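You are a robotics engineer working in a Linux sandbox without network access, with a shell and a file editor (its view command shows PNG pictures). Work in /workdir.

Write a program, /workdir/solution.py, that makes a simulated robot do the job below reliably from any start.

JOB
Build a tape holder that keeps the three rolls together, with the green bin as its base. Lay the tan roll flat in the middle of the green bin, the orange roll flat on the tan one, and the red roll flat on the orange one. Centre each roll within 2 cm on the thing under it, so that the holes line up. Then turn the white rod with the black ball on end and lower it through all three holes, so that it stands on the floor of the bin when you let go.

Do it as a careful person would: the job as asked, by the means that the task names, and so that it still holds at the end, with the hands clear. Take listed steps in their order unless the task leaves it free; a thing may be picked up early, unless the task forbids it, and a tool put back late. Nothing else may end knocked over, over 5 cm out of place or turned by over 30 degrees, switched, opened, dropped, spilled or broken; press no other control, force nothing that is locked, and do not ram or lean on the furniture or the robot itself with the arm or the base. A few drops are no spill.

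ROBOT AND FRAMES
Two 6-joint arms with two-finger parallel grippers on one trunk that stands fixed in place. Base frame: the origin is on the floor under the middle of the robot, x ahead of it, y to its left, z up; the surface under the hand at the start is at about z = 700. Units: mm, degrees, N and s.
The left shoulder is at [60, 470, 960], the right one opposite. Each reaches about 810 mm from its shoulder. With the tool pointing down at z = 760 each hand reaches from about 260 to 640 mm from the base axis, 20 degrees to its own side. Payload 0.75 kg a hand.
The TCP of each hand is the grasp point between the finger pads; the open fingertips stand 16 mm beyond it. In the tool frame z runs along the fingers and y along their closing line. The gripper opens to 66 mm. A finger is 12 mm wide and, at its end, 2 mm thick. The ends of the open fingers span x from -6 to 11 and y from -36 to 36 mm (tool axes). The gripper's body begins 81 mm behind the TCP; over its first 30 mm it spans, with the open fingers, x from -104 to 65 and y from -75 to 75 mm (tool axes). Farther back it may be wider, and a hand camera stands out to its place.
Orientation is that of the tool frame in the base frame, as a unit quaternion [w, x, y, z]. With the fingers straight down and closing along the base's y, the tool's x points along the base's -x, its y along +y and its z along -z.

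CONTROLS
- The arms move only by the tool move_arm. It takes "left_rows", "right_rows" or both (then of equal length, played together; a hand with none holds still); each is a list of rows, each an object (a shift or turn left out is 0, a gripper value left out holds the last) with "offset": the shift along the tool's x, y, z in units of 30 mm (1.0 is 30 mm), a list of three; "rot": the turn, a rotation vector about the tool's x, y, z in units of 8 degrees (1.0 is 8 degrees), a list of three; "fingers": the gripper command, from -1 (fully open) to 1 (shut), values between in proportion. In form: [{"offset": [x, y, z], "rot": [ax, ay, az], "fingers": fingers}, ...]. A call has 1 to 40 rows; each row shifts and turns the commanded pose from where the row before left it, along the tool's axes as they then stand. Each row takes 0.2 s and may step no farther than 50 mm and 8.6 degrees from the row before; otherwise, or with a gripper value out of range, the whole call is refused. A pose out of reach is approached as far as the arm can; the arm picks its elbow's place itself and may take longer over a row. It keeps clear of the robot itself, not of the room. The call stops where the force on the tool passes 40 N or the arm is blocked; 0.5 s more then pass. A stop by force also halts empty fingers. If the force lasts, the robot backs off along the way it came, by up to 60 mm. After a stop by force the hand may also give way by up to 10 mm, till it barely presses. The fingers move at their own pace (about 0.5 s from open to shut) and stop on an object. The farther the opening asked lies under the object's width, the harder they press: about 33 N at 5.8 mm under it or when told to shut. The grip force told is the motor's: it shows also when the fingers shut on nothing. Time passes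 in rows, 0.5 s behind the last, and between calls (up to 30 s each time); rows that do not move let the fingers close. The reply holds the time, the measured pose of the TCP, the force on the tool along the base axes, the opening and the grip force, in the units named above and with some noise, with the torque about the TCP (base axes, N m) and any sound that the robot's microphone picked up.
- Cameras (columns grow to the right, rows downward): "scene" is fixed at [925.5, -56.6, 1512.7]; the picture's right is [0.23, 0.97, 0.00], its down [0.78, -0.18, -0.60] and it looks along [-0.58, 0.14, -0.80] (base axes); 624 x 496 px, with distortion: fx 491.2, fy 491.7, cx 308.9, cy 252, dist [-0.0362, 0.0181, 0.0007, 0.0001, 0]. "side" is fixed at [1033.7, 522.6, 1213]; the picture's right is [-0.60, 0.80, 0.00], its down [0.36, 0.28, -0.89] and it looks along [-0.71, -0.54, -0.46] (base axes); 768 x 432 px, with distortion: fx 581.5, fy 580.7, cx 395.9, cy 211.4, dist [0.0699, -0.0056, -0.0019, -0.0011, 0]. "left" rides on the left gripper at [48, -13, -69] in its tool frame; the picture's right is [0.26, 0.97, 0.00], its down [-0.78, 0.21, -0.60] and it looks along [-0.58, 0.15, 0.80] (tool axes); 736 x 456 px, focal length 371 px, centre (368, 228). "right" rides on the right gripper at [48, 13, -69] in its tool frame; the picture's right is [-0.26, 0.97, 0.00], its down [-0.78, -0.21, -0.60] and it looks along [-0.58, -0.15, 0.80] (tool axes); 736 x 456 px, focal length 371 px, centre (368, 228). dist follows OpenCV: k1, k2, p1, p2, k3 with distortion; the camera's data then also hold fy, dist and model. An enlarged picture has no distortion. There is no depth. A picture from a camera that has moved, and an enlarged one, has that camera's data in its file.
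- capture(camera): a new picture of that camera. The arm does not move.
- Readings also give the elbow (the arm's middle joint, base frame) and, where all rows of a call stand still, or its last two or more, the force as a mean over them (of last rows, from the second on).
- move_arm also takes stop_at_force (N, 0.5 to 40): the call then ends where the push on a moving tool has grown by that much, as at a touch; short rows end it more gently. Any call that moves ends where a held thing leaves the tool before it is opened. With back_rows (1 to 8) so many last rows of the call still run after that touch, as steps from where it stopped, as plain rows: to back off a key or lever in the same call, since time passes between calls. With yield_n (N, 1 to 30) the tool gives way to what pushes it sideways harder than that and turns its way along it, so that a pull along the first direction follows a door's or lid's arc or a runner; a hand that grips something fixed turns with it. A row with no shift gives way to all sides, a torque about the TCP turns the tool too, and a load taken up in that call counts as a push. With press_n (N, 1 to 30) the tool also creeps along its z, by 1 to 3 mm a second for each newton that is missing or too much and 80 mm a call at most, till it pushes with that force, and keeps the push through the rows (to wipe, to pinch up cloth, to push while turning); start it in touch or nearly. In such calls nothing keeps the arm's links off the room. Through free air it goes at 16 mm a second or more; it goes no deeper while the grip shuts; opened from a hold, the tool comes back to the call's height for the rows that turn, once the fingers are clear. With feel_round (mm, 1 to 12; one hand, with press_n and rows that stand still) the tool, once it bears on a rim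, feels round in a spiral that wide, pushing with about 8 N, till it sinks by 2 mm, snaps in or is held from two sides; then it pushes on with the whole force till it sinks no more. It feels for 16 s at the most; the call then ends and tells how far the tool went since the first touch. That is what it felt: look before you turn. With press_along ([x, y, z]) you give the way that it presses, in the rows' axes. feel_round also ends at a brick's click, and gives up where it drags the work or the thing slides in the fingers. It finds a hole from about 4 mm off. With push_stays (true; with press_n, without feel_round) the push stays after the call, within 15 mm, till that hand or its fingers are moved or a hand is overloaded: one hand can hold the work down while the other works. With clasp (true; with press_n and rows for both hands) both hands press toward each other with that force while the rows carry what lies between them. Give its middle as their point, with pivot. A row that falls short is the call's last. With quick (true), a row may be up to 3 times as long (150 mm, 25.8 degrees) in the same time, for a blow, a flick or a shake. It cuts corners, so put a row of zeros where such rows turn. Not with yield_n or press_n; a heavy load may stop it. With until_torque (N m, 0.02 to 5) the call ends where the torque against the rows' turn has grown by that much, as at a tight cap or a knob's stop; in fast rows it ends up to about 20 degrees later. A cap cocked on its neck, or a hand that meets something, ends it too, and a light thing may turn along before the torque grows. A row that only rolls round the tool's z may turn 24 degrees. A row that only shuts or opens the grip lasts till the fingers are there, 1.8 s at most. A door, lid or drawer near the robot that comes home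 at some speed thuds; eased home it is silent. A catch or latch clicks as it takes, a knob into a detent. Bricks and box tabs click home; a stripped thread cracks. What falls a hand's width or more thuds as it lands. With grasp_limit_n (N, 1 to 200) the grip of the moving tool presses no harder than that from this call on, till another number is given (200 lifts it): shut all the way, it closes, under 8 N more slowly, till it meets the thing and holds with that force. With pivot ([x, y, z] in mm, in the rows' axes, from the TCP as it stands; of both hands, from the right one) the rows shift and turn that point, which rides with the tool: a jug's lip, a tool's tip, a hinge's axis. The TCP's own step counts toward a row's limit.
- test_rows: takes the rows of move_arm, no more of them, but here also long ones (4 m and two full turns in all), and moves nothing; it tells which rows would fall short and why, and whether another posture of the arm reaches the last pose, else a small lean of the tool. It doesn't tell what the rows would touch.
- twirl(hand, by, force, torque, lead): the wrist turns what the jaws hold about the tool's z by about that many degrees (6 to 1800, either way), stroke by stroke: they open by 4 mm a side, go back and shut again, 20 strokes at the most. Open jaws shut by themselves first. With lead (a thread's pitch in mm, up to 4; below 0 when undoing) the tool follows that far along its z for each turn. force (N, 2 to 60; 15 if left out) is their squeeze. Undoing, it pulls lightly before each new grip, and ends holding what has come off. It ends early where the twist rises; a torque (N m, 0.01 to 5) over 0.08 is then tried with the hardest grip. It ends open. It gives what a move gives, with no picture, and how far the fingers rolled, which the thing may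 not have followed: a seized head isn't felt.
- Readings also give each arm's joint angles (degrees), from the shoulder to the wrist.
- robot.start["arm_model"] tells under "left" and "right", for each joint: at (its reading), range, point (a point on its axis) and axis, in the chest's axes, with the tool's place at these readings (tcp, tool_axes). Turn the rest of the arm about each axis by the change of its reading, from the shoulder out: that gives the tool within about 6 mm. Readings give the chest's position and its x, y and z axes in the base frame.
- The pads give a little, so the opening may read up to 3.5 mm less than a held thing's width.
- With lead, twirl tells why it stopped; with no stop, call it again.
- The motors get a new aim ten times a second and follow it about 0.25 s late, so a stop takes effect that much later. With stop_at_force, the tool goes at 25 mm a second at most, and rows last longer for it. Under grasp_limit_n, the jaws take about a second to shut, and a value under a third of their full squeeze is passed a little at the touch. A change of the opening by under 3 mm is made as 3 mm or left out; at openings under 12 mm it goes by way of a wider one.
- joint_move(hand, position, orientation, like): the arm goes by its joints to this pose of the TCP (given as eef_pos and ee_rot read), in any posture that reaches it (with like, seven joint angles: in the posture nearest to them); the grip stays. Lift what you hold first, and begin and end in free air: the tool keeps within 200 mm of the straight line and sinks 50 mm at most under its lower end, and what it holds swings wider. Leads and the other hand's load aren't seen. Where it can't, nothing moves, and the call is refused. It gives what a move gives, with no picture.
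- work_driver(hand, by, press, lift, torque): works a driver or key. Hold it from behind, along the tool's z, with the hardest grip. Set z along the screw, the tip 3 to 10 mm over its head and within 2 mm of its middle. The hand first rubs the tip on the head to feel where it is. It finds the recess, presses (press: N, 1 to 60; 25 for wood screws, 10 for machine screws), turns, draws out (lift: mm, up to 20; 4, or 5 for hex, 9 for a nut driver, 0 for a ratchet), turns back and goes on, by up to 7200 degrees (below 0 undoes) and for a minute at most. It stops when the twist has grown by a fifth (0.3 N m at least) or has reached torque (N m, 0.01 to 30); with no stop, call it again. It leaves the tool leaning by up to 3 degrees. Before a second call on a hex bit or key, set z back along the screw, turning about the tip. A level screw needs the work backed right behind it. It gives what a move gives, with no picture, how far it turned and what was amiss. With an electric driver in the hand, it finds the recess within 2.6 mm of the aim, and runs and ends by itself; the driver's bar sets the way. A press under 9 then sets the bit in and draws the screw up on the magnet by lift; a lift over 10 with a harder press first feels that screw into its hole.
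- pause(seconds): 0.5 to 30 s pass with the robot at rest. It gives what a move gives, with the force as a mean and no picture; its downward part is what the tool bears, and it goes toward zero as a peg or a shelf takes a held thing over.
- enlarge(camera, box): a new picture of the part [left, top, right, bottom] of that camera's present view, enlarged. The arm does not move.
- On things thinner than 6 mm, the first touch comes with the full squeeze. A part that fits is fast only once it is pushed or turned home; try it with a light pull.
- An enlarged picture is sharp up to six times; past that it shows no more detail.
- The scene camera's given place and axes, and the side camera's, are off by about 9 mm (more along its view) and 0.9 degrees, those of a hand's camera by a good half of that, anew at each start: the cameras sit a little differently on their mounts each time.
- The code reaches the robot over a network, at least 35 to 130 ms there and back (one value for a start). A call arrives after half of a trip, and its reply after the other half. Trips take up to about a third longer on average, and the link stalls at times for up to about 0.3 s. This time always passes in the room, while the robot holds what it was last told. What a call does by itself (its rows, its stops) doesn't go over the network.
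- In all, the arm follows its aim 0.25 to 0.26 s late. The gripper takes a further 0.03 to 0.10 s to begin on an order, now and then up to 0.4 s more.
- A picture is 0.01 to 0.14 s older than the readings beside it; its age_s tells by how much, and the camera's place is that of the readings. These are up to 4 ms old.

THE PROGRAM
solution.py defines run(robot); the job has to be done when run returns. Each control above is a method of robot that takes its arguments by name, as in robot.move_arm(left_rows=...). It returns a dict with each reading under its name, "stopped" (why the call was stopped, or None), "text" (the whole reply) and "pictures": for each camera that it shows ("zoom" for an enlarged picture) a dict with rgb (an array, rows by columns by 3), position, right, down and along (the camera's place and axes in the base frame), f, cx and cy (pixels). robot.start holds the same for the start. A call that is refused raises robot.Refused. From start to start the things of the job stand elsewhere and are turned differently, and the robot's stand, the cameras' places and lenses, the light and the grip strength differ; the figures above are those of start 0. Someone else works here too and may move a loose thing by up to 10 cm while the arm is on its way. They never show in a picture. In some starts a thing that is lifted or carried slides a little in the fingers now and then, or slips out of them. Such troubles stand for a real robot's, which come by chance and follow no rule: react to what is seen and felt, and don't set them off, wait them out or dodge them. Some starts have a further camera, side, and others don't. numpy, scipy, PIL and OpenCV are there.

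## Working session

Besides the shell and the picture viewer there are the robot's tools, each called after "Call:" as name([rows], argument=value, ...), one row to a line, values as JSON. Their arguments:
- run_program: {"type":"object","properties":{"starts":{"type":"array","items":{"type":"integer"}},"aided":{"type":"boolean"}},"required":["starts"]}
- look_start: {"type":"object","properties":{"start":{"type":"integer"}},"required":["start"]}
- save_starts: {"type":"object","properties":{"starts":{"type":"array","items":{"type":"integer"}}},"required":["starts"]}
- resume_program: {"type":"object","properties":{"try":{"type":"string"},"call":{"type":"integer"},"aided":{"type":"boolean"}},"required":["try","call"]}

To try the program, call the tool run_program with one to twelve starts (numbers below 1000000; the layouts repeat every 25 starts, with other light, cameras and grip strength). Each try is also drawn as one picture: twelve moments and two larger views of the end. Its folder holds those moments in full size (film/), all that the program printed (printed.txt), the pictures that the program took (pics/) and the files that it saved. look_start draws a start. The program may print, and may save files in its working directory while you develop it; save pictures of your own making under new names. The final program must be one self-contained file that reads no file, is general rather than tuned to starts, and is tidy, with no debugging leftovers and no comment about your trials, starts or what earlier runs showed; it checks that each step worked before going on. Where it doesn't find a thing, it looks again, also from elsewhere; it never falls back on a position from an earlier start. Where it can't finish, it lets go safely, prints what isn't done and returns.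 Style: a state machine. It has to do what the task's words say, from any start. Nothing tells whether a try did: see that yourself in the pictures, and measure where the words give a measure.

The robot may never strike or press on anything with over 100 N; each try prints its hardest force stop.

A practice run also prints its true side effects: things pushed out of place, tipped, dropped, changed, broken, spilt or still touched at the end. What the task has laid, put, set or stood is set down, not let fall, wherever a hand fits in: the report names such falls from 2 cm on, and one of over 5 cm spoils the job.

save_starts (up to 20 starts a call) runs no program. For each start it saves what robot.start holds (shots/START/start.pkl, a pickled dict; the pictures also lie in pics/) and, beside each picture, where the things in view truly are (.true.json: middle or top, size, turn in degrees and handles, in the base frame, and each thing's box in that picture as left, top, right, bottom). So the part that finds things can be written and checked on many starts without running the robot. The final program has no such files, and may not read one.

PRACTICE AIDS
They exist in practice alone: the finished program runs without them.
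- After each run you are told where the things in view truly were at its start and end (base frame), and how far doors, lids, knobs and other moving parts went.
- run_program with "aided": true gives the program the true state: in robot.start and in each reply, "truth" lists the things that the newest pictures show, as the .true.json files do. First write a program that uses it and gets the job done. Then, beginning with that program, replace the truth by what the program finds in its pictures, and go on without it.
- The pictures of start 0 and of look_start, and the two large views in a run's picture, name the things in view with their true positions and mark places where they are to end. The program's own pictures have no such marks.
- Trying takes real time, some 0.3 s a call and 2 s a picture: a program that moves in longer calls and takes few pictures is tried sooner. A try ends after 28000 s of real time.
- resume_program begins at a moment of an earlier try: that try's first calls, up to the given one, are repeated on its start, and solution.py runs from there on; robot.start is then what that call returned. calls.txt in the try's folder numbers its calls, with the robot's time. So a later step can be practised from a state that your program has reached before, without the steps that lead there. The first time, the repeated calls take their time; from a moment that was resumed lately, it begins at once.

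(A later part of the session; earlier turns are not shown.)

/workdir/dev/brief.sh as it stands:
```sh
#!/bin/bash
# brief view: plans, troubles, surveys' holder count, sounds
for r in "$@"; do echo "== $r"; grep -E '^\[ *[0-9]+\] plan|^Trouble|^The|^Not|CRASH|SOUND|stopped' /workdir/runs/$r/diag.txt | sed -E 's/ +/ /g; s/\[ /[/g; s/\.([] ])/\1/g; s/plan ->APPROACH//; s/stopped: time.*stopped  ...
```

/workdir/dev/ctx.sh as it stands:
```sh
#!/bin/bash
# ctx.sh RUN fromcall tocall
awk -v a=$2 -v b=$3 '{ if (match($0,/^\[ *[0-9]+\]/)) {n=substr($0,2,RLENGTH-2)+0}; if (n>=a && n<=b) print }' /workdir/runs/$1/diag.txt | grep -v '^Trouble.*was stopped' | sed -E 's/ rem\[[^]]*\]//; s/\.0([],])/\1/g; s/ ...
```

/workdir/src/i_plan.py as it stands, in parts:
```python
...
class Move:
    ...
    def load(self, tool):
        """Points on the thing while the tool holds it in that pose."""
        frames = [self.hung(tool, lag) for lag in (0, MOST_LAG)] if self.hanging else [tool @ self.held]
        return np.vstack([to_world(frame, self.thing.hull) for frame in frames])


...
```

```bash
cd /workdir && cat src/j_job.py dev/diag.py
```

```text
# ---------------------------------------------------------------- the job

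class State(enum.Enum):
    SURVEY = "park the arms and find the things"
    SEARCH = "look for a missing thing from elsewhere"
    PLAN = "choose the next move"
    APPROACH = "bring the open hand over the thing"
    GRASP = "take hold of it"
    LIFT = "lift it; the rod comes to hang by its ball"
    UPEND = "lean the hand while the rod hangs, then grip hard"
    CARRY = "bring it over its goal"
    ALIGN = "line it up with its goal"
    LOWER = "set it down"
    RELEASE = "let go and look at it"
    RECOVER = "see what is still in the hand after a trouble"
    SET_ASIDE = "make for the table instead, to take the thing anew"
    SINK = "lower the thing onto whatever is under it"
    WITHDRAW = "open the hand and draw it back"
    GIVE_UP = "let go safely and tell what isn't done"
    DONE = "stop"


class Job:
    MOST_TROUBLES, MOST_STEPS = 24, 320
    # A roll has ten flats. How much thicker its wall is in the fingers, by the angle from a flat.
    FLAT_WIDTH, OFF_FLAT, THICKER = 15.7, (0, 2, 4, 8, 13, 18), (0, 0.15, 0.55, 1.8, 2.8, 3.1)

    def __init__(self, robot):
        self.world, self.troubles = World(robot), (Trouble, robot.Refused)
        self.arms = [Arm(robot, hand) for hand in HANDS]
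        self.parking = {arm: parking_pose(self.world, arm) for arm in self.arms}
        self.move, self.holding, self.failed, self.dead_ends = None, False, [], 0

    def run(self):
        state, count = State.SURVEY, 0
        for step in itertools.count():
            if count > self.MOST_TROUBLES or step > self.MOST_STEPS or self.dead_ends > 2:
                state = State.GIVE_UP
            try:
                state = getattr(self, state.name.lower())()
            except self.troubles as trouble:
                print(f"Trouble in {state.name}: {trouble}")
                state, count = State.RECOVER, count + 1
            if state is State.DONE:
                return

    def park(self, arm):
        if arm.miss(self.parking[arm]) > 40:
            arm.opening = arm.OPEN
            arm.go(*route(self.world, arm, self.parking[arm]))

    def survey(self):
        self.move = None
        for arm in self.arms:
            self.park(arm)
        self.world.survey()
        if self.world.wanted is None:
            print("The tape holder is built.")
            return State.DONE
        return State.PLAN

    def search(self):
        thing = self.world.wanted
        for arm in self.arms:
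            for lookout in lookouts(arm):
                arm.go(*route(self.world, arm, lookout))
                if self.world.look_for(thing, arm):
                    return State.PLAN
            self.park(arm)
        self.dead_ends += 1
        raise Trouble(f"the {thing.name} isn't found")

    def plan(self):
        thing = self.world.wanted
        if thing is None:
            return State.SURVEY
        if not thing.found:
            return State.SEARCH
        self.move = Planner(self.world, self.arms, self.failed).choose(thing)
        if self.move is None:
            self.dead_ends += 1
            raise Trouble(f"no hand can get at the {thing.name}")
        return State.APPROACH

    def approach(self):
        world, move, arm, thing = self.world, self.move, self.move.arm, self.move.thing
        for other in self.arms:
            if other is not arm:
                self.park(other)
        planned, arm.opening = move.pick, move.opening
        arm.go(*route(world, arm, backed(move.pick, 90 if arm.sighted else 110)))
        world.refresh()
        if apart(move.pick[:3, 3], planned[:3, 3]) > 12:
            return State.PLAN
        world.take_bearings(arm, thing)
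        if (apart(move.pick[:3, 3], planned[:3, 3]) > 30
                or min(move.rate_pick(), move.choose_drop(move.pick)) == -np.inf):
            return State.PLAN
        arm.go(backed(move.pick, 45), step=15)
        world.take_bearings(arm, thing)
        return State.GRASP

    def grasp(self):
        move, arm = self.move, self.move.arm
        if np.hypot(*to_local(move.pick, arm.tool[:3, 3])[:2]) > 4:
            arm.settle(backed(move.pick, 45), 3)
        arm.go(move.pick, step=10)
        self.world.take_bearings(arm, move.thing)
        if not arm.settle(move.pick, 2.0) and arm.miss(move.pick) > 5:
            raise Trouble(f"the fingers don't get round the {move.thing.name}")
        self.close()
        if move.grip is WALL and move.thing.tilt < 7:
            self.find_flat()
        return State.LIFT

    def close(self):
        arm, grip = self.move.arm, self.move.grip
        arm.grip(0, grip.force)
        if not grip.least < arm.width < grip.most:
            raise Trouble(f"the fingers have no good hold on the {self.move.thing.name}")

    def check_grip(self):
        if self.move.arm.empty:
            raise Trouble(f"the {self.move.thing.name} has left the fingers")

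    def find_flat(self):
        """Shifts the grip round the ring to where the wall is thinnest in the fingers."""
        move, arm = self.move, self.move.arm
        first, angle, widths = move.grasp, 0.0, {}
        thinnest = self.FLAT_WIDTH + 0.001 * angle_between(move.pick[:3, 2], -UP) ** 2
        for left in range(5, -1, -1):
            widths[angle] = arm.width - thinnest
            flats = angle + np.arange(-18, 18, 0.5)
            errors = np.array([width - np.interp(abs(wrap(at - flats, 36)), self.OFF_FLAT, self.THICKER)
                               for at, width in widths.items()])
            flat = flats[np.argmin(np.sum(errors ** 2, axis=0) + 1e-4 * abs(flats))]
            if left == 1:
                flat = min(widths, key=widths.get)
            if abs(flat - angle) < 3 or widths[angle] < (0.3 if move.into_bin else 0.8) or not left:
                return
            angle, move.grasp = flat, pose(axes=about_z(flat)) @ first
            arm.grip(arm.width + 16)
            arm.go(move.pick, step=8)
            arm.settle(move.pick, 2.5)
            self.close()

    def lift(self):
        move, way = self.move, self.move.way_up()
        move.thing.found = move.thing.laid = False
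        move.thing.handled = self.holding = True
        move.held, move.least_ease = inverse(move.grasp), TIGHTEST
        move.arm.go(*way, step=12)
        if move.hanging:
            self.let_hang()
            return State.UPEND
        self.check_load()
        return State.CARRY

    def check_load(self):
        self.check_grip()
        self.move.held = self.world.measure(self.move.arm, self.move.thing, self.move.guesses())[0]

    def let_hang(self):
        self.check_grip()
        self.move.held = inverse(self.move.arm.tool) @ self.move.hung(self.move.arm.tool, MOST_LAG / 2)

    def upend(self):
        move, arm = self.move, self.move.arm
        move.hanging, hang = True, move.best_hang()[1]
        upright, lean = move.turning_place(hang), hang + MOST_LAG / 2 * np.sign(hang - move.hang)
        arm.grip(0, move.grip.force)
        arm.go(*route(self.world, arm, upright @ pose(axes=about_y(lean)), move.load), step=20)
        for left in range(3, -1, -1):
            self.let_hang()
            self.check_load()
            if abs(hang - move.hang) < 6 or not left:
                break
            lean = np.clip(lean + hang - move.hang, hang - MOST_LAG, hang + MOST_LAG + 4)
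            arm.go(pose(arm.tool[:3, 3], upright[:3, :3] @ about_y(lean)), step=12)
        arm.grip(0)
        move.hanging = False
        return State.CARRY

    def carry(self):
        world, move, arm = self.world, self.move, self.move.arm
        if move.choose_drop(arm.tool) == -np.inf:
            raise Trouble(f"the {move.thing.name} can't be put down as it is held")
        hover = move.way_down()[0]
        arm.go(*route(world, arm, hover, move.load))
        self.check_grip()
        world.refresh([move.thing])
        if move.spot is None and world.wanted is not move.thing:
            print(f"The {world.wanted.name} is out of place.")
            return State.SET_ASIDE
        return State.ALIGN if apart(move.way_down()[0][:3, 3], hover[:3, 3]) < 15 else State.CARRY

    def observe(self):
        move = self.move
        self.check_grip()
        move.held = self.world.relate(move.arm, move.thing, move.guesses())

    def align(self):
        move, arm = self.move, self.move.arm
        for _ in range(5):
            self.observe()
            if move.rate_drop() == -np.inf:
                return State.CARRY
            hover = move.way_down()[0]
            error = difference(hover, arm.tool)
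            if np.hypot(*error[:2]) < 6 and -14 < error[2] < 4 and np.linalg.norm(error[3:]) < 2.5:
                return State.LOWER
            arm.go(raised(hover, max(-error[2], 0) / 2), hover, step=10)
        raise Trouble(f"the {move.thing.name} can't be lined up")

    def lower(self):
        move, thing = self.move, self.move.thing
        way = move.way_down()
        self.descend(way[1:-1])
        aim = way[-2] @ move.held
        if thing.position[2] < aim[2, 3] + 8 and angle_between(thing.axis, aim[:3, :3] @ thing.AXIS) < 6:
            for _ in range(3):
                self.descend(move.way_down()[-1:])
                if move.is_down:
                    return State.RELEASE
        raise Trouble(f"the {thing.name} doesn't go down")

    def descend(self, way):
        arm = self.move.arm
        arm.go(*way, step=6)
        if arm.tool[2, 3] > way[-1][2, 3] + 2.5:
            arm.go(way[-1])
        self.observe()

    def release(self):
        move, arm = self.move, self.move.arm
        self.holding = False
        move.thing.found = move.thing.laid = True
        arm.grip(arm.width + (11 if move.into_bin else 18))
        arm.go(backed(arm.tool, 55), step=10)
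        self.world.inspect(arm, move.thing)
        return State.SURVEY

    def recover(self):
        move = self.move
        if move is None:
            return State.SURVEY
        move.setbacks += 1
        if not self.holding:
            self.failed.append(move.pick)
            return State.WITHDRAW if move.setbacks < 4 else State.SURVEY
        if move.setbacks > 8:
            return State.SINK
        move.arm.grip(0)
        if move.arm.empty:
            self.holding = False
            move.thing.laid = (move.arm.tool @ move.held)[2, 3] < move.goal[2] + 18
            return State.WITHDRAW
        if move.grip is BALL and move.setbacks < 3:
            return State.UPEND
        move.hanging = False
        self.check_load()
        return State.CARRY if move.setbacks < 3 else State.SET_ASIDE

    def set_aside(self):
        self.move.thing.pose = self.move.arm.tool @ self.move.held
        return State.CARRY if Planner(self.world, self.arms, self.failed).divert(self.move) else State.SINK

    def sink(self):
        move, tool = self.move, self.move.arm.tool
        self.holding, move.thing.laid, move.setbacks = False, True, 0
        while self.world.room(move.load(tool)) > 0 and move.load(tool)[:, 2].min() > TABLE_Z:
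            tool = raised(tool, -2)
        for _ in range(4):
            with contextlib.suppress(Trouble):
                move.arm.go(tool, step=6)
                break
        return State.WITHDRAW

    def withdraw(self):
        arm = self.move.arm
        arm.grip(arm.opening or self.move.grip.most + 8)
        arm.go(backed(arm.tool, 50), step=10)
        return State.SURVEY

    def give_up(self):
        steps = [self.sink] * self.holding + [self.withdraw] * (self.move is not None)
        for step in steps + [functools.partial(self.park, arm) for arm in self.arms]:
            with contextlib.suppress(*self.troubles):
                step()
        rest = self.world.order[len(self.world.holder):]
        print("Not in place:", ", ".join(thing.name for thing in rest) or "nothing")
        return State.DONE


def run(robot):
    Job(robot).run()


# ================= development hook (not part of the program)
import pickle, time, traceback
np.set_printoptions(precision=1,suppress=True,linewidth=200)
_NAMES={'tape roll':'tan roll','marking tape roll':'orange roll','warning tape roll':'red roll','parts bin':'green bin','downrod':'rod'}
NOSIDE=False
class _Rec:
    def __init__(s,robot):
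        s._r=robot;s.log=[];s.truth={};s.Refused=robot.Refused;s.start=robot.start;s.note(robot.start);s.n=0
        if NOSIDE: s.start=dict(s.start,pictures={k:v for k,v in s.start['pictures'].items() if k!='side'})
        s.log.append(('start',None,s.strip(s.start)))
    def strip(s,r):
        r=dict(r)
        if r.get('pictures'): r['pictures']={k:{a:b for a,b in p.items() if a!='rgb'} for k,p in r['pictures'].items()}
        return r
    def note(s,r):
        for t in r.get('truth') or []:
            if t['name'] in _NAMES: s.truth[_NAMES[t['name']]]=t
    def __getattr__(s,name):
        f=getattr(s._r,name)
        def call(**kw):
            try: r=f(**kw)
            except s.Refused as e:
                s.log.append((name,kw,('refused',str(e))));raise
            s.n+=1;s.note(r);s.log.append((name,kw,s.strip(r)));s.last=r
            if r.get('stopped'): print('   stopped:',r['text'][:60].replace('\n',' '),r['stopped'])
            if 'sound' in r.get('text',''): print('   SOUND',[l for l in r['text'].split('\n') if 'sound' in l])
            return r
        return call
def _report(job,rec,name,res):
    W=job.world;m=job.move;out=f'[{rec.n:3d}] {name:8s}->{res:8s}'
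    def mid(t): return t.position+(30*UP if t is W.bin else 0)
    T=rec.truth;g=np.zeros(3)
    if 'green bin' in T and W.bin.found: g=np.array(T['green bin']['centre'])-mid(W.bin)
    if name=='survey':
        out+=f' gauge{g[:2]}'
        for t in W.order:
            out+=f' {t.name.split()[0]}'+(f'{(mid(t)+g-T[t.name]["centre"]) if t.name in T else mid(t)}' if t.found else ' MISSING')
        out+=f' holder {len(W.holder)}'
    elif m is not None:
        a=m.arm;t=m.thing
        if name=='plan':
            c=a.coordinates(m.pick)
            out+=f' {t.name} {a.hand} {"spot "+str(m.spot[:2,3]) if m.spot is not None else ""} pick{c[[0,3,4,5]].round()} opening {m.opening}'
        else:
            out+=f' w{a.width} tool{a.tool[:3,3]+g}'
            if name in('approach',): out+=f' off{a.offsets} rem{a.remainder[:3]}'
            if t.name in T:
                tt=T[t.name];out+=f' true{tt["centre"]} tilt{tt["tilt"]} est-true{t.position+g-tt["centre"]} tilt{t.tilt:.1f}'
                if isinstance(t,Roll) and name=='grasp': out+=f' phase{wrap(bearing(a.tool[:3,1])-tt["yaw"]-18,36):.1f}'
                if name in('align','lower','release') and 'green bin' in T: out+=f' inbin{(np.array(tt["centre"])-T["green bin"]["centre"])@about_z(T["green bin"]["yaw"])} ph{wrap(tt["yaw"]-T["green bin"]["yaw"],36)}'
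            if name in('upend','carry'): out+=f' at{a.coordinates(a.tool)[[0,3,4,5]].round()}'
            if job.holding and t is W.rod: out+=f' hang{m.hang:.0f} ball{to_world(m.held,[82,0,0])}'
            elif job.holding: out+=f' held{m.held[:3,3]} ax{m.held[:3,:3]@t.AXIS*57.3}'
    print(out)
_run=run
def run(robot):
    rec=_Rec(robot);t0=time.process_time()
    for st in State:
        name=st.name.lower()
        if hasattr(Job,name) and not hasattr(getattr(Job,name),'wrapped'):
            def wrap_(f,name):
                def g(self):
                    res='TROUBLE'
                    try:
                        r=f(self);res=r.name;return r
                    finally:
                        try: _report(self,self.world.robot,name,res)
                        except Exception as e: print('report failed',repr(e))
                g.wrapped=True;return g
            setattr(Job,name,wrap_(getattr(Job,name),name))
    if not hasattr(Job.close,'wrapped'):
        _close=Job.close
        def close(self):
            try: _close(self)
            finally:
                m=self.move;T=self.world.robot.truth.get(m.thing.name)
                if isinstance(m.thing,Roll) and T: print(f'      probe w{m.arm.width} phase{wrap(bearing(m.arm.tool[:3,1])-T["yaw"]-18,36):.1f}')
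        close.wrapped=True;Job.close=close
    if getattr(robot,'replay',None) is True: return _run(rec)
    import io
    buf=io.StringIO()
    try:
        with contextlib.redirect_stdout(buf): _run(rec)
    except Exception: buf.write('CRASH '+traceback.format_exc()[-700:])
    finally:
        open('diag.txt','w').write(buf.getvalue())
        print('\n'.join(l[:150] for l in buf.getvalue().split('CRASH')[0].split('\n') if l and l[0] not in '[ ' or 'SOUND' in l)[-900:],*buf.getvalue().split('CRASH')[1:])
        print('cpu %.0f s'%(time.process_time()-t0),'side' in rec.start['pictures'])
        pickle.dump(rec.log,open('log.pkl','wb'))
```

```bash
cd /workdir && dev/brief.sh 017_start19 017_start22 017_start26 017_start35 2>&1 | cut -c1-140 | head -150
```

```text
== 017_start19
[3]  tan roll left pick[423 -136 -0 10]
[37]  orange roll right pick[421 126 -0 -0]
[75] plan ->SEARCH 
[81] plan ->SEARCH 
Trouble in SEARCH: the tan roll isn't found
[98] plan ->SEARCH 
[104] plan ->SEARCH 
[117]  orange roll right spot [388 -216] pick[490 133 -3 -3]
Trouble in APPROACH: the right hand's camera doesn't show the orange roll where it was
[125] plan ->SEARCH 
[131] plan ->SEARCH 
[133]  tan roll right spot [388 -216] pick[485 85 3 21]
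Trouble in APPROACH: the right hand's camera doesn't show the tan roll where it was
[142] plan ->SEARCH 
[148]  tan roll right spot [364 -216] pick[484 -96 -1 -21]
Trouble in APPROACH: the right hand's camera doesn't show the tan roll where it was
[157] plan ->SEARCH 
[163]  orange roll left spot [364 144] pick[576 -149 5 43]
 stopped in row 4 (left hand): the held thing left the tool; the commanded pose is now the measured one
Trouble in CARRY: the left arm was stopped in row 4 (left hand): the held thing left the tool; the commanded pose is now the measu
[181] plan ->SEARCH 
Trouble in SEARCH: the green bin isn't found
[196] plan ->SEARCH 
Trouble in SEARCH: the green bin isn't found
Not in place: green bin, tan roll, orange roll, red roll, rod
== 017_start22
[3]  tan roll left pick[392 -119 -0 -0]
[37]  orange roll right pick[427 134 0 -0]
[70]  red roll right pick[516 134 -0 -0]
[97]  rod left spot [508 192] pick[622 -117 12 10]
[131] plan ->SEARCH 
[144]  red roll right spot [412 -192] pick[540 123 0 -0]
[177] plan ->TROUBLE 
Trouble in PLAN: no hand can get at the tan roll
[178]  orange roll left spot [388 168] pick[533 -102 -3 -5]
[181]  orange roll left spot [340 144] pick[592 -8 -24 -18]
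Trouble in APPROACH: the left hand's camera doesn't show the orange roll where it was
[188]  orange roll right spot [556 -216] pick[534 -63 19 -32]
Trouble in APPROACH: the right hand's camera doesn't show the orange roll where it was
[195]  orange roll left spot [340 168] pick[545 52 -0 0]
 stopped in row 2 (left hand): the force on the tool passed its limit at 40 N (the readings are from after the stop); the commande
Trouble in LOWER: the left arm was stopped in row 2 (left hand): the force on the tool passed its limit at 40 N (the readings are 
 stopped in row 3 (left hand): the force on the tool passed its limit at 40 N (the readings are from after the stop); the commande
Trouble in LOWER: the left arm was stopped in row 3 (left hand): the force on the tool passed its limit at 40 N (the readings are 
Trouble in CARRY: the orange roll can't be put down as it is held
[247]  tan roll right pick[572 -2 -1 -3]
[279]  orange roll left pick[446 39 0 0]
      3 Trouble in LOWER: the orange roll doesn't go down
 stopped in row 3 (left hand): the force on the tool passed its limit at 40 N (the readings are from after the stop); the commande
Trouble in ALIGN: the left arm was stopped in row 3 (left hand): the force on the tool passed its limit at 40 N (the readings are 
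Trouble in CARRY: the orange roll can't be put down as it is held
 stopped in row 19 (left hand): the force on the tool passed its limit at 42 N (the readings are from after the stop); the command
Trouble in CARRY: the left arm was stopped in row 19 (left hand): the force on the tool passed its limit at 42 N (the readings are
 stopped in row 5 (left hand): the force on the tool passed its limit at 40 N (the readings are from after the stop); the commande
 stopped in row 6 (left hand): the force on the tool passed its limit at 42 N (the readings are from after the stop); the commande
 stopped in row 6 (left hand): the force on the tool passed its limit at 43 N (the readings are from after the stop); the commande
 stopped in row 6 (left hand): the force on the tool passed its limit at 42 N (the readings are from after the stop); the commande
[402] plan ->SEARCH 
[405]  orange roll left spot [460 96] pick[458 -116 2 3]
 stopped in row 5 (left hand): the force on the tool passed its limit at 40 N (the readings are from after the stop); the commande
Trouble in ALIGN: the left arm was stopped in row 5 (left hand): the force on the tool passed its limit at 40 N (the readings are 
 stopped in row 5 (left hand): the force on the tool passed its limit at 40 N (the readings are from after the stop); the commande
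Trouble in ALIGN: the left arm was stopped in row 5 (left hand): the force on the tool passed its limit at 40 N (the readings are 
 stopped in row 3 (left hand): the force on the tool passed its limit at 40 N (the readings are from after the stop); the commande
Trouble in ALIGN: the left arm was stopped in row 3 (left hand): the force on the tool passed its limit at 40 N (the readings are 
[462]  orange roll left spot [412 264] pick[528 139 -4 -0]
 stopped in row 2 (left hand): the force on the tool passed its limit at 40 N (the readings are from after the stop); the commande
Trouble in LOWER: the left arm was stopped in row 2 (left hand): the force on the tool passed its limit at 40 N (the readings are 
 stopped in row 2 (left hand): the force on the tool passed its limit at 40 N (the readings are from after the stop); the commande
Trouble in LOWER: the left arm was stopped in row 2 (left hand): the force on the tool passed its limit at 40 N (the readings are 
 stopped in row 1 (left hand): the force on the tool passed its limit at 40 N (the readings are from after the stop); the commande
Trouble in LOWER: the left arm was stopped in row 1 (left hand): the force on the tool passed its limit at 40 N (the readings are 
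 stopped in row 2 (left hand): the force on the tool passed its limit at 40 N (the readings are from after the stop); the commande
Trouble in LOWER: the left arm was stopped in row 2 (left hand): the force on the tool passed its limit at 40 N (the readings are 
 stopped in row 2 (left hand): the force on the tool passed its limit at 40 N (the readings are from after the stop); the commande
Trouble in LOWER: the left arm was stopped in row 2 (left hand): the force on the tool passed its limit at 40 N (the readings are 
 stopped in row 3 (left hand): the force on the tool passed its limit at 40 N (the readings are from after the stop); the commande
Trouble in LOWER: the left arm was stopped in row 3 (left hand): the force on the tool passed its limit at 40 N (the readings are 
 stopped in row 2 (left hand): the force on the tool passed its limit at 40 N (the readings are from after the stop); the commande
Trouble in LOWER: the left arm was stopped in row 2 (left hand): the force on the tool passed its limit at 40 N (the readings are 
[587]  tan roll left pick[501 -118 1 7]
[621]  orange roll left pick[455 61 -0 0]
[652]  red roll right pick[431 32 -0 30]
[682]  rod left pick[491 -78 -0 -0]
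The tape holder is built.
== 017_start26
[3]  tan roll left pick[341 -89 -0 -0]
[44]  orange roll right pick[442 -41 -0 -0]
Trouble in LOWER: the orange roll doesn't go down
[107]  orange roll left spot [484 96] pick[510 17 -1 -17]
[110]  tan roll right spot [316 -144] pick[497 94 2 10]
Trouble in APPROACH: the right hand's camera doesn't show the tan roll where it was
[118]  orange roll right spot [316 -144] pick[510 99 -3 -19]
 stopped in row 3 (right hand): the force on the tool passed its limit at 40 N (the readings are from after the stop); the command
Trouble in LOWER: the right arm was stopped in row 3 (right hand): the force on the tool passed its limit at 40 N (the readings ar
 stopped in row 4 (right hand): the force on the tool passed its limit at 40 N (the readings are from after the stop); the command
Trouble in LOWER: the right arm was stopped in row 4 (right hand): the force on the tool passed its limit at 40 N (the readings ar
 stopped in row 2 (right hand): the force on the tool passed its limit at 40 N (the readings are from after the stop); the command
Trouble in LOWER: the right arm was stopped in row 2 (right hand): the force on the tool passed its limit at 40 N (the readings ar
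 stopped in row 4 (right hand): the force on the tool passed its limit at 40 N (the readings are from after the stop); the command
Trouble in LOWER: the right arm was stopped in row 4 (right hand): the force on the tool passed its limit at 40 N (the readings ar
 stopped in row 4 (right hand): the force on the tool passed its limit at 40 N (the readings are from after the stop); the command
Trouble in LOWER: the right arm was stopped in row 4 (right hand): the force on the tool passed its limit at 40 N (the readings ar
 stopped in row 3 (right hand): the force on the tool passed its limit at 40 N (the readings are from after the stop); the command
Trouble in LOWER: the right arm was stopped in row 3 (right hand): the force on the tool passed its limit at 40 N (the readings ar
 stopped in row 3 (right hand): the force on the tool passed its limit at 40 N (the readings are from after the stop); the command
Trouble in LOWER: the right arm was stopped in row 3 (right hand): the force on the tool passed its limit at 40 N (the readings ar
 stopped in row 3 (right hand): the force on the tool passed its limit at 40 N (the readings are from after the stop); the command
Trouble in LOWER: the right arm was stopped in row 3 (right hand): the force on the tool passed its limit at 40 N (the readings ar
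 stopped in row 2 (right hand): the force on the tool passed its limit at 40 N (the readings are from after the stop); the command
Trouble in LOWER: the right arm was stopped in row 2 (right hand): the force on the tool passed its limit at 40 N (the readings ar
[271]  tan roll left pick[477 -92 1 -1]
[316]  orange roll right pick[449 -37 -0 0]
Trouble in APPROACH: the right hand's camera doesn't show the orange roll where it was
[324]  orange roll right pick[463 -66 -0 -0]
[363]  red roll right pick[554 -39 -0 -0]
      3 Trouble in LOWER: the red roll doesn't go down
 stopped in row 4 (right hand): the force on the tool passed its limit at 42 N (the readings are from after the stop); the command
Trouble in LOWER: the right arm was stopped in row 4 (right hand): the force on the tool passed its limit at 42 N (the readings ar
[481]  red roll right pick[544 109 1 -1]
[484]  red roll right pick[548 -71 -1 -0]
      9 Trouble in LOWER: the red roll doesn't go down
Not in place: red roll, rod
== 017_start35
[3]  tan roll right pick[524 143 -0 0]
[36]  orange roll right pick[351 -88 0 0]
[72]  red roll right pick[535 91 0 0]
[105]  rod left spot [364 0] pick[536 -33 0 0]
[136]  rod left spot [388 48] pick[565 16 0 0]
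[164] plan ->TROUBLE 
Trouble in PLAN: no hand can get at the rod
[166] plan ->TROUBLE 
Trouble in PLAN: no hand can get at the rod
[168]  rod right pick[564 -56 8 -0]
The tape holder is built.
```

```bash
cd /workdir && dev/ctx.sh 017_start19 0 82; dev/ctx.sh 017_start26 0 110
```

```text
[3] survey ->PLAN gauge[0.9 -11.1] tan[0.4 -0.2 0] orange[-0.6 0.3 0] red[-1.9 -0.4 0] rod[-1.1 -0.2 -0] holder 1
[3] plan ->APPROACH tan roll left pick[423 -136 -0 10]
[8] approach->GRASP w44.1 tool[353.8 159.9 780.3] off[-1.5 0.8 -0.7 4.3 0.1 -4.6] true[398 150 724] tilt0 est-true[0.6 -0.1 0] tilt0.0
 probe w19.4 phase-9.9
 probe w15.6 phase7.0
[14] grasp ->LIFT w15.6 tool[357.8 167.9 735.6] true[397 153 724] tilt0 est-true[1.6 -3.1 0] tilt0.0 phase7.0
[16] lift ->CARRY w15.6 tool[354.8 169.8 767.7] true[394 156 755] tilt1 est-true[2 0.4 -0.9] tilt2.6 held[-2.7 -43.4 12.9] ax[11.1 -1.3 -56.2]
[18] carry ->ALIGN w15.6 tool[323.9 -37.3 836.5] true[367 -49 829] tilt9 est-true[29 205.4 -74.9] tilt2.6 at[567 -138 4 19] held[-2.7 -43.4 12.9] ax[11.1 -1.3 -56.2]
[23] align ->LOWER w15.6 tool[324.2 -38.4 815.6] true[366 -50 803] tilt8 est-true[0.8 -1.2 2.4] tilt7.9 inbin[-0.9 1.1 73] ph-6.0 held[-2.4 -44 11.7] ax[11.1 0.1 -56.2]
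[30] lower ->RELEASE w15.6 tool[322.4 -33.4 741.6] true[365 -45 730] tilt0 est-true[0.1 0.7 0.3] tilt0.1 inbin[-0.9 1.1 0] ph-4.0 held[-2.3 -43.9 11.6] ax[11.1 -0.6 -56.2]
[34] release ->SURVEY w26.6 tool[324.3 -23 790.9] true[365 -45 730] tilt0 est-true[0.7 -0.1 0.3] tilt0.0 inbin[-0.9 1.1 0] ph-4.0
[37] survey ->PLAN gauge[-1.3 -5.8] tan[0.3 -0.8 0.3] orange[-0.9 0.4 0] red[-2.1 -0.3 0] rod[-1.3 0.2 -0] holder 2
[37] plan ->APPROACH orange roll right pick[421 126 -0 -0]
[42] approach->GRASP w44.1 tool[402.6 -235.5 778.7] off[0.1 0.8 -2 1.1 2.4 1] true[358 -229 725] tilt0 est-true[-0.9 0.2 -0] tilt0.0
 probe w18.6 phase-16.9
 probe w15.6 phase0.3
[49] grasp ->LIFT w15.6 tool[400.7 -243.4 734.3] true[358 -232 725] tilt0 est-true[-0.9 3.2 0] tilt0.0 phase0.3
[51] lift ->CARRY w15.6 tool[397 -245.6 763.7] true[354 -235 754] tilt1 est-true[-1 0.4 0.8] tilt0.5 held[-1.4 -45.3 9] ax[0.3 -0 -57.3]
[53] carry ->ALIGN w15.6 tool[408.1 -32.5 835.2] true[370 -44 810] tilt5 est-true[-15.9 -193.2 -55.2] tilt0.5 at[566 121 -2 8] held[-1.4 -45.3 9] ax[0.3 -0 -57.3]
[61] align ->LOWER w15.6 tool[407 -35.1 838.2] true[365 -43 813] tilt8 est-true[0.1 -5.7 0] tilt8.3 inbin[-0.8 3 83] ph0.0 held[-2.1 -45.3 22.6] ax[2.8 0.7 -57.2]
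[67] lower ->RELEASE w15.6 tool[407.4 -36.4 803.4] true[366 -48 779] tilt0 est-true[-0.2 -4.9 0.9] tilt0.6 inbin[-0.1 -1 49] ph0.0 held[-2.1 -45.2 22.6] ax[2.9 0.6 -57.2]
[71] release ->SURVEY w26.6 tool[407.6 -40.5 859.2] true[366 -48 779] tilt0 est-true[-0.4 -5.1 0.3] tilt0.0 inbin[-0.1 -1 49] ph0.0
[75] survey ->PLAN gauge[0 0] green MISSING tan MISSING orange[11.4 -2.1 15.8] red[-0.5 5.7 0] rod[-0.4 6.5 -0] holder 0
[75] plan ->SEARCH 
[81] search ->PLAN 
[81] plan ->SEARCH 
[3] survey ->PLAN gauge[-0.5 -5.2] tan[1.2 5.2 0] orange[5.6 -9.5 0] red[9.9 -7.9 0] rod[8.1 3.5 0] holder 1
[3] plan ->APPROACH tan roll left pick[341 -89 -0 -0]
[8] approach->GRASP w44.1 tool[354.1 290.9 778] off[0.9 0 -0.1 -1.9 0.4 2.8] true[312 306 724] tilt0 est-true[1.3 5.3 0] tilt0.0
 probe w18.8 phase7.9
 probe w15.7 phase-7.5
[15] grasp ->LIFT w15.7 tool[344 280.5 731] true[311 309 724] tilt0 est-true[2.3 2.3 0] tilt0.0 phase-7.5
[17] lift ->CARRY w15.7 tool[344.1 281.1 764.2] true[311 309 757] tilt0 est-true[3.1 5.2 -0.2] tilt0.6 held[1.1 44.5 7.6] ax[0.4 0.7 -57.3]
[19] carry ->ALIGN w15.7 tool[311.2 -19.1 829.3] true[320 24 823] tilt7 est-true[-9.5 290.2 -66.2] tilt0.6 at[552 -45 -3 -7] held[1.1 44.5 7.6] ax[0.4 0.7 -57.3]
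[24] align ->LOWER w15.7 tool[318.8 -17.7 812.1] true[328 31 801] tilt7 est-true[4.4 -5.9 6] tilt7.8 inbin[-8 -2 71] ph2.0 held[1.4 44.6 7.3] ax[-0.1 0.5 -57.3]
[38] lower ->RELEASE w16.8 tool[305.3 -16.6 736.9] true[318 28 730] tilt0 est-true[0.3 -3.1 2.1] tilt1.9 inbin[-5 -1.9 0] ph2.0 held[-0.3 43.7 1.9] ax[-3.2 -5.8 -56.9]
[42] release ->SURVEY w27.8 tool[303 -8.5 782.7] true[318 28 730] tilt0 est-true[-0.8 -5.6 3.1] tilt1.1 inbin[-5 -1.9 0] ph2.0
[44] survey ->PLAN gauge[0 -1.2] tan[3.4 0.3 0.3] orange[6.7 -9.9 0] red[11.1 -8.8 0] rod[9.5 2.6 0] holder 2
[44] plan ->APPROACH orange roll right pick[442 -41 -0 -0]
[49] approach->GRASP w44.1 tool[351.1 -132.8 775.1] off[-0.7 -1.9 3.3 0.8 -4.4 -4.4] true[305 -136 725] tilt0 est-true[2.9 -10 -0] tilt0.0
 probe w18.6 phase-15.7
 probe w16.8 phase7.2
 probe w15.7 phase1.5
[59] grasp ->LIFT w15.7 tool[351.7 -154.2 732.3] true[307 -135 725] tilt0 est-true[0.8 -11.3 -0] tilt0.0 phase1.5
[61] lift ->CARRY w15.7 tool[352 -152.3 765.8] true[308 -133 760] tilt0 est-true[0.2 -11.4 0.2] tilt1.8 held[0.6 44.5 5.9] ax[-1 -0.5 -57.3]
[63] carry ->ALIGN w15.7 tool[329.2 -17.1 828.2] true[314 30 824] tilt6 est-true[-9.6 -172.8 -63.8] tilt1.8 at[531 39 -2 6] held[0.6 44.5 5.9] ax[-1 -0.5 -57.3]
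[68] align ->LOWER w15.7 tool[331.5 -20.3 816.7] true[320 21 813] tilt7 est-true[-3.7 0.4 -3.3] tilt6.9 inbin[2 -0 83] ph1.0 held[-0.5 44.5 6.7] ax[-0.2 -0.8 -57.3]
[82] lower ->TROUBLE w16.5 tool[333.7 -12.1 785.4] true[320 27 779] tilt0 est-true[0.3 2.8 2.7] tilt1.4 inbin[-6 -2 49] ph2.0 held[-1.1 44.2 -0.2] ax[-4.8 -6.7 -56.7]
Trouble in LOWER: the orange roll doesn't go down
[84] recover ->CARRY w16.5 tool[333.7 -11.9 785.5] true[320 27 779] tilt0 est-true[0 2.2 1.9] tilt0.7 held[-0.5 43.6 0.7] ax[-5.5 -4.6 -56.8]
[86] carry ->ALIGN w15.9 tool[323.9 -18.2 815.9] true[313 24 805] tilt10 est-true[6.9 2 -24.1] tilt0.7 at[526 41 8 -12] held[-0.5 43.6 0.7] ax[-5.5 -4.6 -56.8]
[91] align ->LOWER w15.9 tool[332.2 -17.3 816.5] true[322 23 808] tilt9 est-true[-2.1 2.6 1.3] tilt8.4 inbin[-2 2 78] ph0.0 held[-0.9 45.1 2.1] ax[-3.3 -4.2 -57]
[99] lower ->RELEASE w16.2 tool[330.7 -18.9 781.3] true[319 24 779] tilt0 est-true[-2.5 -0.2 0.2] tilt2.1 inbin[-3 0 49] ph0.0 held[0.5 45.1 -0.9] ax[-5.3 -5.7 -56.8]
[103] release ->SURVEY w27.0 tool[325.6 -17.4 832.9] true[319 24 779] tilt0 est-true[-1.5 0.7 -1.8] tilt2.7 inbin[-3 0 49] ph0.0
[107] survey ->PLAN gauge[-3.2 -1.4] tan[62.1 -64 127.1] orange[2.5 -6.1 7.4] red[7.3 -8.4 -0] rod[5.4 2.9 -0] holder 1
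[107] plan ->APPROACH orange roll left spot [484 96] pick[510 17 -1 -17]
[110] approach->PLAN w29.9 tool[269.5 41.5 889.1] off[1.6 0.6 -2.6 -3.1 3.3 0.6] true[319 24 779] tilt0 est-true[-3.4 -1.5 3.4] tilt2.2
[110] plan ->APPROACH tan roll right spot [316 -144] pick[497 94 2 10]
```

```bash
cd /workdir && dev/ctx.sh 017_start22 0 180; cat dev/replay.py dev/r3.py dev/common.py dev/pics.py
```

```text
[3] survey ->PLAN gauge[6.4 -8.7] tan[2.7 -2.1 0] orange[-1.7 2.6 0] red[-4.7 -0.7 0] rod[-0 -2.2 0] holder 1
[3] plan ->APPROACH tan roll left pick[392 -119 -0 -0]
[8] approach->GRASP w44.0 tool[393.5 241.8 777.1] off[-1.3 0.9 -1.2 3 1.8 -2.9] true[346 248 724] tilt0 est-true[2.8 -1.6 0] tilt0.0
 probe w16.0 phase3.7
[14] grasp ->LIFT w16.0 tool[393.8 245.1 730.4] true[347 248 724] tilt0 est-true[1.8 -1.6 0] tilt0.0 phase3.7
[16] lift ->CARRY w16.0 tool[389.1 249 759.2] true[342 252 753] tilt1 est-true[2.7 -1.6 0.3] tilt1.5 held[2 44.3 6.6] ax[0.7 0 -57.3]
[19] carry ->ALIGN w16.0 tool[361.9 9.7 835.4] true[404 -3 831] tilt8 est-true[-58.6 253.9 -77.7] tilt1.5 at[548 50 -3 -7] held[2 44.3 6.6] ax[0.7 0 -57.3]
[24] align ->LOWER w15.8 tool[361.9 8.4 810.8] true[405 -3 806] tilt8 est-true[-0.3 -0.5 0.4] tilt7.9 inbin[-2 -1 76] ph-2.0 held[2.6 44.2 5.9] ax[0 -0.3 -57.3]
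[30] lower ->RELEASE w15.8 tool[361 13.7 737.4] true[403 1 730] tilt0 est-true[0.6 0.7 1.4] tilt0.3 inbin[0 -1 0] ph-2.0 held[2.6 44.2 6] ax[-0.1 -0.3 -57.3]
[34] release ->SURVEY w26.9 tool[361 14.3 790.5] true[401 1 730] tilt0 est-true[0.1 0.4 0.3] tilt0.0 inbin[-1 -1 0] ph-1.0
[37] survey ->PLAN gauge[6.3 1] tan[0.3 -1.1 0.3] orange[-1.7 2.2 0] red[-3.6 -1.7 0] rod[0.8 -2.3 0] holder 2
[37] plan ->APPROACH orange roll right pick[427 134 0 -0]
[42] approach->GRASP w44.0 tool[349.5 -152.2 777.8] off[0.9 -0.1 0.4 -0.6 0.7 0.6] true[307 -153 725] tilt0 est-true[-1.7 2.4 0] tilt0.0
 probe w15.8 phase-1.5
[45] grasp ->LIFT w15.8 tool[352.2 -148.3 733.4] true[309 -152 725] tilt0 est-true[-3.7 1.4 0] tilt0.0 phase-1.5
[47] lift ->CARRY w15.8 tool[348.2 -151.6 763.4] true[305 -155 755] tilt1 est-true[-1.2 2.1 0.5] tilt1.0 held[2.6 -44.2 8.3] ax[0.1 0.2 -57.3]
[49] carry ->ALIGN w15.8 tool[359 13.6 836.8] true[402 -6 826] tilt8 est-true[-97.8 -146.7 -70.5] tilt1.0 at[564 -11 -3 -8] held[2.6 -44.2 8.3] ax[0.1 0.2 -57.3]
[54] align ->LOWER w15.8 tool[359.2 14.8 816.9] true[400 0 806] tilt7 est-true[0.1 -0.9 0] tilt7.3 inbin[0 0 76] ph2.0 held[2.7 -44.2 8.4] ax[0.1 0.1 -57.3]
[63] lower ->RELEASE w15.7 tool[360.4 14.9 785] true[404 2 780] tilt1 est-true[-3 -5.1 -3.2] tilt0.8 inbin[-4 -2.1 50] ph0.0 held[2.8 -44.2 8.8] ax[-1.2 -0.3 -57.3]
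[67] release ->SURVEY w26.6 tool[360.6 15.3 840.5] true[404 1 779] tilt0 est-true[-0.4 -0.6 0.3] tilt0.0 inbin[-4 -1.1 49] ph0.0
[70] survey ->PLAN gauge[6.7 1] tan[0.3 0.8 0.3] orange[-1.1 -1.6 0.3] red[-3.1 -1.8 0] rod[0.9 -2.4 0] holder 3
[70] plan ->APPROACH red roll right pick[516 134 -0 -0]
[75] approach->GRASP w43.7 tool[533.3 -244.8 775.2] off[0.4 -1 2.1 -0.6 -0.2 0.2] true[577 -253 724] tilt0 est-true[-3.3 -1.8 0] tilt0.0
 probe w15.8 phase0.6
[78] grasp ->LIFT w15.8 tool[530.3 -245.1 730.9] true[576 -256 725] tilt1 est-true[-2.3 1.2 -1] tilt0.0 phase0.6
[80] lift ->CARRY w15.8 tool[527.5 -243.9 759.7] true[573 -254 753] tilt1 est-true[-2.9 -1.3 0.5] tilt0.1 held[2.2 44.1 5.6] ax[-0.5 -0.7 -57.3]
[82] carry ->ALIGN w15.8 tool[361 -11.7 873.9] true[404 4 868] tilt1 est-true[166.4 -258.9 -114.5] tilt0.1 at[544 132 0 -1] held[2.2 44.1 5.6] ax[-0.5 -0.7 -57.3]
[84] align ->LOWER w15.8 tool[362.3 -9.6 874.8] true[404 4 868] tilt1 est-true[0.4 -0.4 0.9] tilt0.7 inbin[-3.9 -4.1 138] ph-3.0 held[2.1 44.2 5.5] ax[-0.3 -0.9 -57.3]
[90] lower ->RELEASE w15.8 tool[362.1 -10.9 836.2] true[403 2 828] tilt0 est-true[1.1 0.5 1.7] tilt0.4 inbin[-3 -2.1 98] ph-2.0 held[2 44.1 5.9] ax[-0.4 -0.8 -57.3]
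[94] release ->SURVEY w33.8 tool[361.5 -11.6 889.4] true[403 2 828] tilt0 est-true[1 0.3 0.3] tilt0.0 inbin[-3 -2.1 98] ph-2.0
[97] survey ->PLAN gauge[6.9 1.6] tan[0.5 0.9 0.3] orange[0.5 0.8 0.3] red[0.6 -0.1 0.3] rod[1.1 -2.5 0] holder 4
[97] plan ->APPROACH rod left spot [508 192] pick[622 -117 12 10]
[102] approach->GRASP w37.9 tool[551.5 102 769.9] off[-1.5 0.4 -0.9 3 1.7 -0.9] true[559 91 721] tilt0 est-true[0.5 -2.9 0] tilt0.0
[105] grasp ->LIFT w23.8 tool[559.9 90 725.5] true[559 90 721] tilt0 est-true[0.5 -1.9 0] tilt0.0
[107] lift ->CARRY w23.8 tool[558 93.9 754.3] true[557 95 750] tilt1 est-true[1 -3.6 -1.2] tilt2.4 hang102 ball[81.8 1.2 22.6]
[109] carry ->ALIGN w23.8 tool[495.4 173.8 791.1] true[513 194 786] tilt12 est-true[24.3 -122.6 -37.2] tilt2.4 at[529 -108 0 12] hang102 ball[81.8 1.2 22.6]
[114] align ->LOWER w23.8 tool[492.7 176.2 759.2] true[511 197 755] tilt13 est-true[-19.3 -22.3 -1.3] tilt1.6 inbin[-107.5 -198.9 25] ph6.0 hang96 ball[82.4 -0.2 14.6]
[120] lower ->RELEASE w23.8 tool[494.5 174.8 725.2] true[512 196 723] tilt12 est-true[-18.6 -24.2 -2.1] tilt1.1 inbin[-108.6 -197.9 -7] ph6.0 hang100 ball[83.3 0.4 18.8]
[124] release ->SURVEY w41.8 tool[495.3 181.8 778.6] true[507 197 721] tilt0 est-true[-18.7 -24.4 0] tilt0.0 inbin[-103.5 -198.8 -9] ph6.0
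[131] survey ->PLAN gauge[5.2 0.5] tan MISSING orange MISSING red[-0.4 -0.7 0.3] rod[1.8 -2.5 0] holder 1
[131] plan ->SEARCH 
[144] search ->PLAN 
[144] plan ->APPROACH red roll right spot [412 -192] pick[540 123 0 -0]
[149] approach->GRASP w29.8 tool[366.7 -21.7 880.4] off[0.5 -0.2 0.5 -0.7 0.7 0.6] true[403 2 828] tilt0 est-true[0.4 -0 0.3] tilt0.0
 probe w18.6 phase-17.1
 probe w15.8 phase-0.6
[155] grasp ->LIFT w15.8 tool[359.1 -11.2 835.7] true[401 2 828] tilt0 est-true[2.5 0.1 0.3] tilt0.0 phase-0.6
[157] lift ->CARRY w15.7 tool[360.7 -13.2 861.7] true[402 0 853] tilt1 est-true[0.8 0.3 1.7] tilt0.2 held[2 44.2 6.6] ax[-0.3 -0.5 -57.3]
[159] carry ->ALIGN w15.7 tool[374.6 -193.1 784.5] true[418 -188 776] tilt4 est-true[-15.2 185.3 78.7] tilt0.2 at[416 132 1 -0] held[2 44.2 6.6] ax[-0.3 -0.5 -57.3]
[164] align ->LOWER w15.7 tool[375 -194.9 763.2] true[422 -194 758] tilt0 est-true[-2.9 -0.1 -2] tilt0.4 inbin[-28.7 190.1 28] ph-16.0 held[1.5 44.1 6.9] ax[-4.3 -0.5 -57.1]
[170] lower ->RELEASE w15.7 tool[372.6 -190.4 730.2] true[420 -190 725] tilt0 est-true[-3.3 0.2 -2.5] tilt0.2 inbin[-26.5 186.2 -5] ph-16.0 held[1.3 44.1 7.1] ax[-4.2 -0.6 -57.1]
[174] release ->SURVEY w33.7 tool[372.5 -188.6 785.4] true[420 -190 724] tilt0 est-true[-3.1 0.7 -0] tilt0.0 inbin[-26.5 186.2 -6] ph-16.0
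[177] survey ->PLAN gauge[5.9 1.4] tan[37.7 39.4 95.8] orange[28.6 30.4 20.1] red[-2.8 1.3 -0] rod[1.6 -1.8 -0] holder 1
[177] plan ->TROUBLE 
Trouble in PLAN: no hand can get at the tan roll
[177] recover ->SURVEY 
[178] survey ->PLAN gauge[5.7 1.5] tan[30.6 33.6 89] orange[28.1 33.8 15.4] red[-2.9 1 -0] rod[1.5 -1.9 -0] holder 1
[178] plan ->APPROACH orange roll left spot [388 168] pick[533 -102 -3 -5]
"""usage: from replay import *; job=replay('runs/011_start1', upto=call number)"""
import sys;sys.path.insert(0,'/workdir/dev')
from common import *
import common
from PIL import Image
class Stop(BaseException): pass
class Player:
    replay=True
    class Refused(Exception): pass
    def __init__(s,d,upto=10**9):
        s.d=d;s.log=pickle.load(open(d+'/log.pkl','rb'));s.n=0;s.upto=upto
        fs=sorted(glob.glob(d+'/pics/*.png'),key=lambda f:int(os.path.basename(f).split('_')[0]))
        s.files={(0,os.path.basename(f)[4:-4]):f for f in fs if os.path.basename(f).startswith('000_')}
        rest=[f for f in fs if not os.path.basename(f).startswith('000_')]
        calls=[(n,next(iter(l[2]['pictures']))) for n,l in enumerate(s.log) if l[0] in('capture','enlarge') and isinstance(l[2],dict)]
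        assert len(calls)==len(rest),(len(calls),len(rest))
        s.files.update(zip(calls,rest));s.start=s.reply(0)
    def reply(s,n):
        r=dict(s.log[n][2])
        if r.get('pictures'):
            ps={}
            for k,p in r['pictures'].items():
                f=s.files.get((n,k))
                ps[k]=dict(p,rgb=np.array(Image.open(f).convert('RGB'))) if f else p
            r['pictures']=ps
        return r
    def __getattr__(s,name):
        def call(**kw):
            if s.n>=s.upto or s.n+1>=len(s.log): raise Stop('end')
            if s.log[s.n+1][0]!=name: raise Stop(f'diverged at {s.n+1}: {name} vs {s.log[s.n+1][0]}')
            s.n+=1
            if isinstance(s.log[s.n][2],tuple): raise s.Refused(s.log[s.n][2][1])
            return s.reply(s.n)
        return call
def replay(d,upto=10**9,src=None):
    """runs the solution that made the run (src file) or the current sources; gives namespace and job"""
    ns={}
    code=open(src).read() if src else ''.join(open(f).read() for f in sorted(glob.glob('/workdir/src/*.py')))+open('/workdir/dev/diag.py').read()
    exec(compile(code,'sol','exec'),ns)
    keep={}
    init=ns['Job'].__init__
    def new(self,robot): keep['job']=self;init(self,robot)
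    ns['Job'].__init__=new
    try: ns['run'](Player(d,upto))
    except Stop as e: print('replay:',e)
    return ns,keep['job']
from replay import *
import io,contextlib
with contextlib.redirect_stdout(io.StringIO()):
    ns,job=replay('/workdir/runs/016_start19',53,'/workdir/runs/016_start19/solution.py')
m=job.move;W=job.world;print(m.yaw,m.side,m.least_ease)
for m.yaw,m.side in list(m.turns()):
    way=m.way_down();f=ns['to_world'](way[-1],ns['finger_points'](m.grip.most))
    print(m.yaw,m.side,'%.1f'%m.rate_drop(),'room %.1f'%W.room(f,m.thing),'ease %.0f'%min(m.arm.ease(t) for t in way),ns['to_local'](W.bin.pose,f)[[0,1,4,5,8,9],1].round(1))
import pickle,json,glob,sys,os,time
sys.path.insert(0,'/workdir/dev')
for _f in sorted(glob.glob('/workdir/src/*.py')):
    if os.environ.get('UPTO') and os.path.basename(_f)[0]>os.environ['UPTO']: break
    exec(compile(open(_f).read(),_f,'exec'))
from mont import mont
np.set_printoptions(precision=2,suppress=True,linewidth=200)
NAMES={'tape roll':'tan','marking tape roll':'orange','warning tape roll':'red','parts bin':'bin','downrod':'rod'}
def true_things(T):
    out={}
    for t in T:
        n=NAMES.get(t['name'])
        if n is None: continue
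        c=np.array(t['centre'],float);R=turn([0,0,t['yaw']])
        if n=='bin': o=Bin();o.pose=pose(c-30*UP,R)
        elif n=='rod': o=Rod();o.pose=pose(c,R)
        else: o=Roll(n,50 if n=='orange' else 48);o.pose=pose(c,R)
        o.found=True;o.t=t;out[n]=o
    return out
def draw(view,matches,scale=1):
    im=np.clip(view.rgb[:,:,::-1]*255,0,255).astype(np.uint8).copy()
    im=cv2.resize(im,None,fx=scale,fy=scale)
    for m in matches:
        if m.view is not view: continue
        loc=m.thing.edges(to_local(m.thing.pose,view.camera[:3,3])).arrays()[0]
        for p in view.project(to_world(m.thing.pose,loc)):
            if abs(p).max()<5000: cv2.circle(im,tuple(((p+.5)*scale-.5).round().astype(int)),1,(255,0,255),-1)
        e=m.errors()
        for p,q,s in zip(m.target,e,m.scale):
            cv2.circle(im,tuple(((p+.5)*scale-.5).round().astype(int)),2,(0,255,255) if abs(q)<0.6+1/s else (0,0,255),1)
    return im
def qpose(r,h):
    q=r[h+'_ee_rot'];return pose(r[h+'_eef_pos'],Rotation.from_quat([q[1],q[2],q[3],q[0]]).as_matrix())
"""pics.py RUN cols scale call call ...  -> /tmp/m.png"""
from replay import *
P=Player('/workdir/runs/'+sys.argv[1]);ims=[];labels=[]
for n in map(int,sys.argv[4:]):
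    for (k,name),f in P.files.items():
        if k==n: ims.append(cv2.imread(f));labels.append(f'{n} {name}')
mont(ims,int(sys.argv[2]),'/tmp/m.png',labels,float(sys.argv[3]))
```

```bash
cd /workdir && python3 - <<'E'
import pickle
for r,a,b in (('017_start22',120,132),('017_start19',67,76),('017_start26',99,108)):
    L=pickle.load(open(f'runs/{r}/log.pkl','rb'))
    print(r,[(n,L[n][0],L[n][1].get('camera')) for n in range(a,b)])
E
python3 dev/pics.py 017_start22 3 0.8 126 127 128 129 130 131
```

```text
017_start22 [(120, 'enlarge', 'scene'), (121, 'move_arm', None), (122, 'move_arm', None), (123, 'capture', 'left'), (124, 'enlarge', 'scene'), (125, 'move_arm', None), (126, 'enlarge', 'scene'), (127, 'capture', 'scene'), (128, 'enlarge', 'scene'), (129, 'capture', 'scene'), (130, 'enlarge', 'scene'), (131, 'capture', 'scene')]
017_start19 [(67, 'enlarge', 'scene'), (68, 'move_arm', None), (69, 'move_arm', None), (70, 'capture', 'right'), (71, 'enlarge', 'scene'), (72, 'move_arm', None), (73, 'enlarge', 'scene'), (74, 'capture', 'scene'), (75, 'capture', 'scene')]
017_start26 [(99, 'enlarge', 'scene'), (100, 'move_arm', None), (101, 'move_arm', None), (102, 'capture', 'right'), (103, 'enlarge', 'scene'), (104, 'move_arm', None), (105, 'enlarge', 'scene'), (106, 'capture', 'scene'), (107, 'capture', 'scene')]
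```

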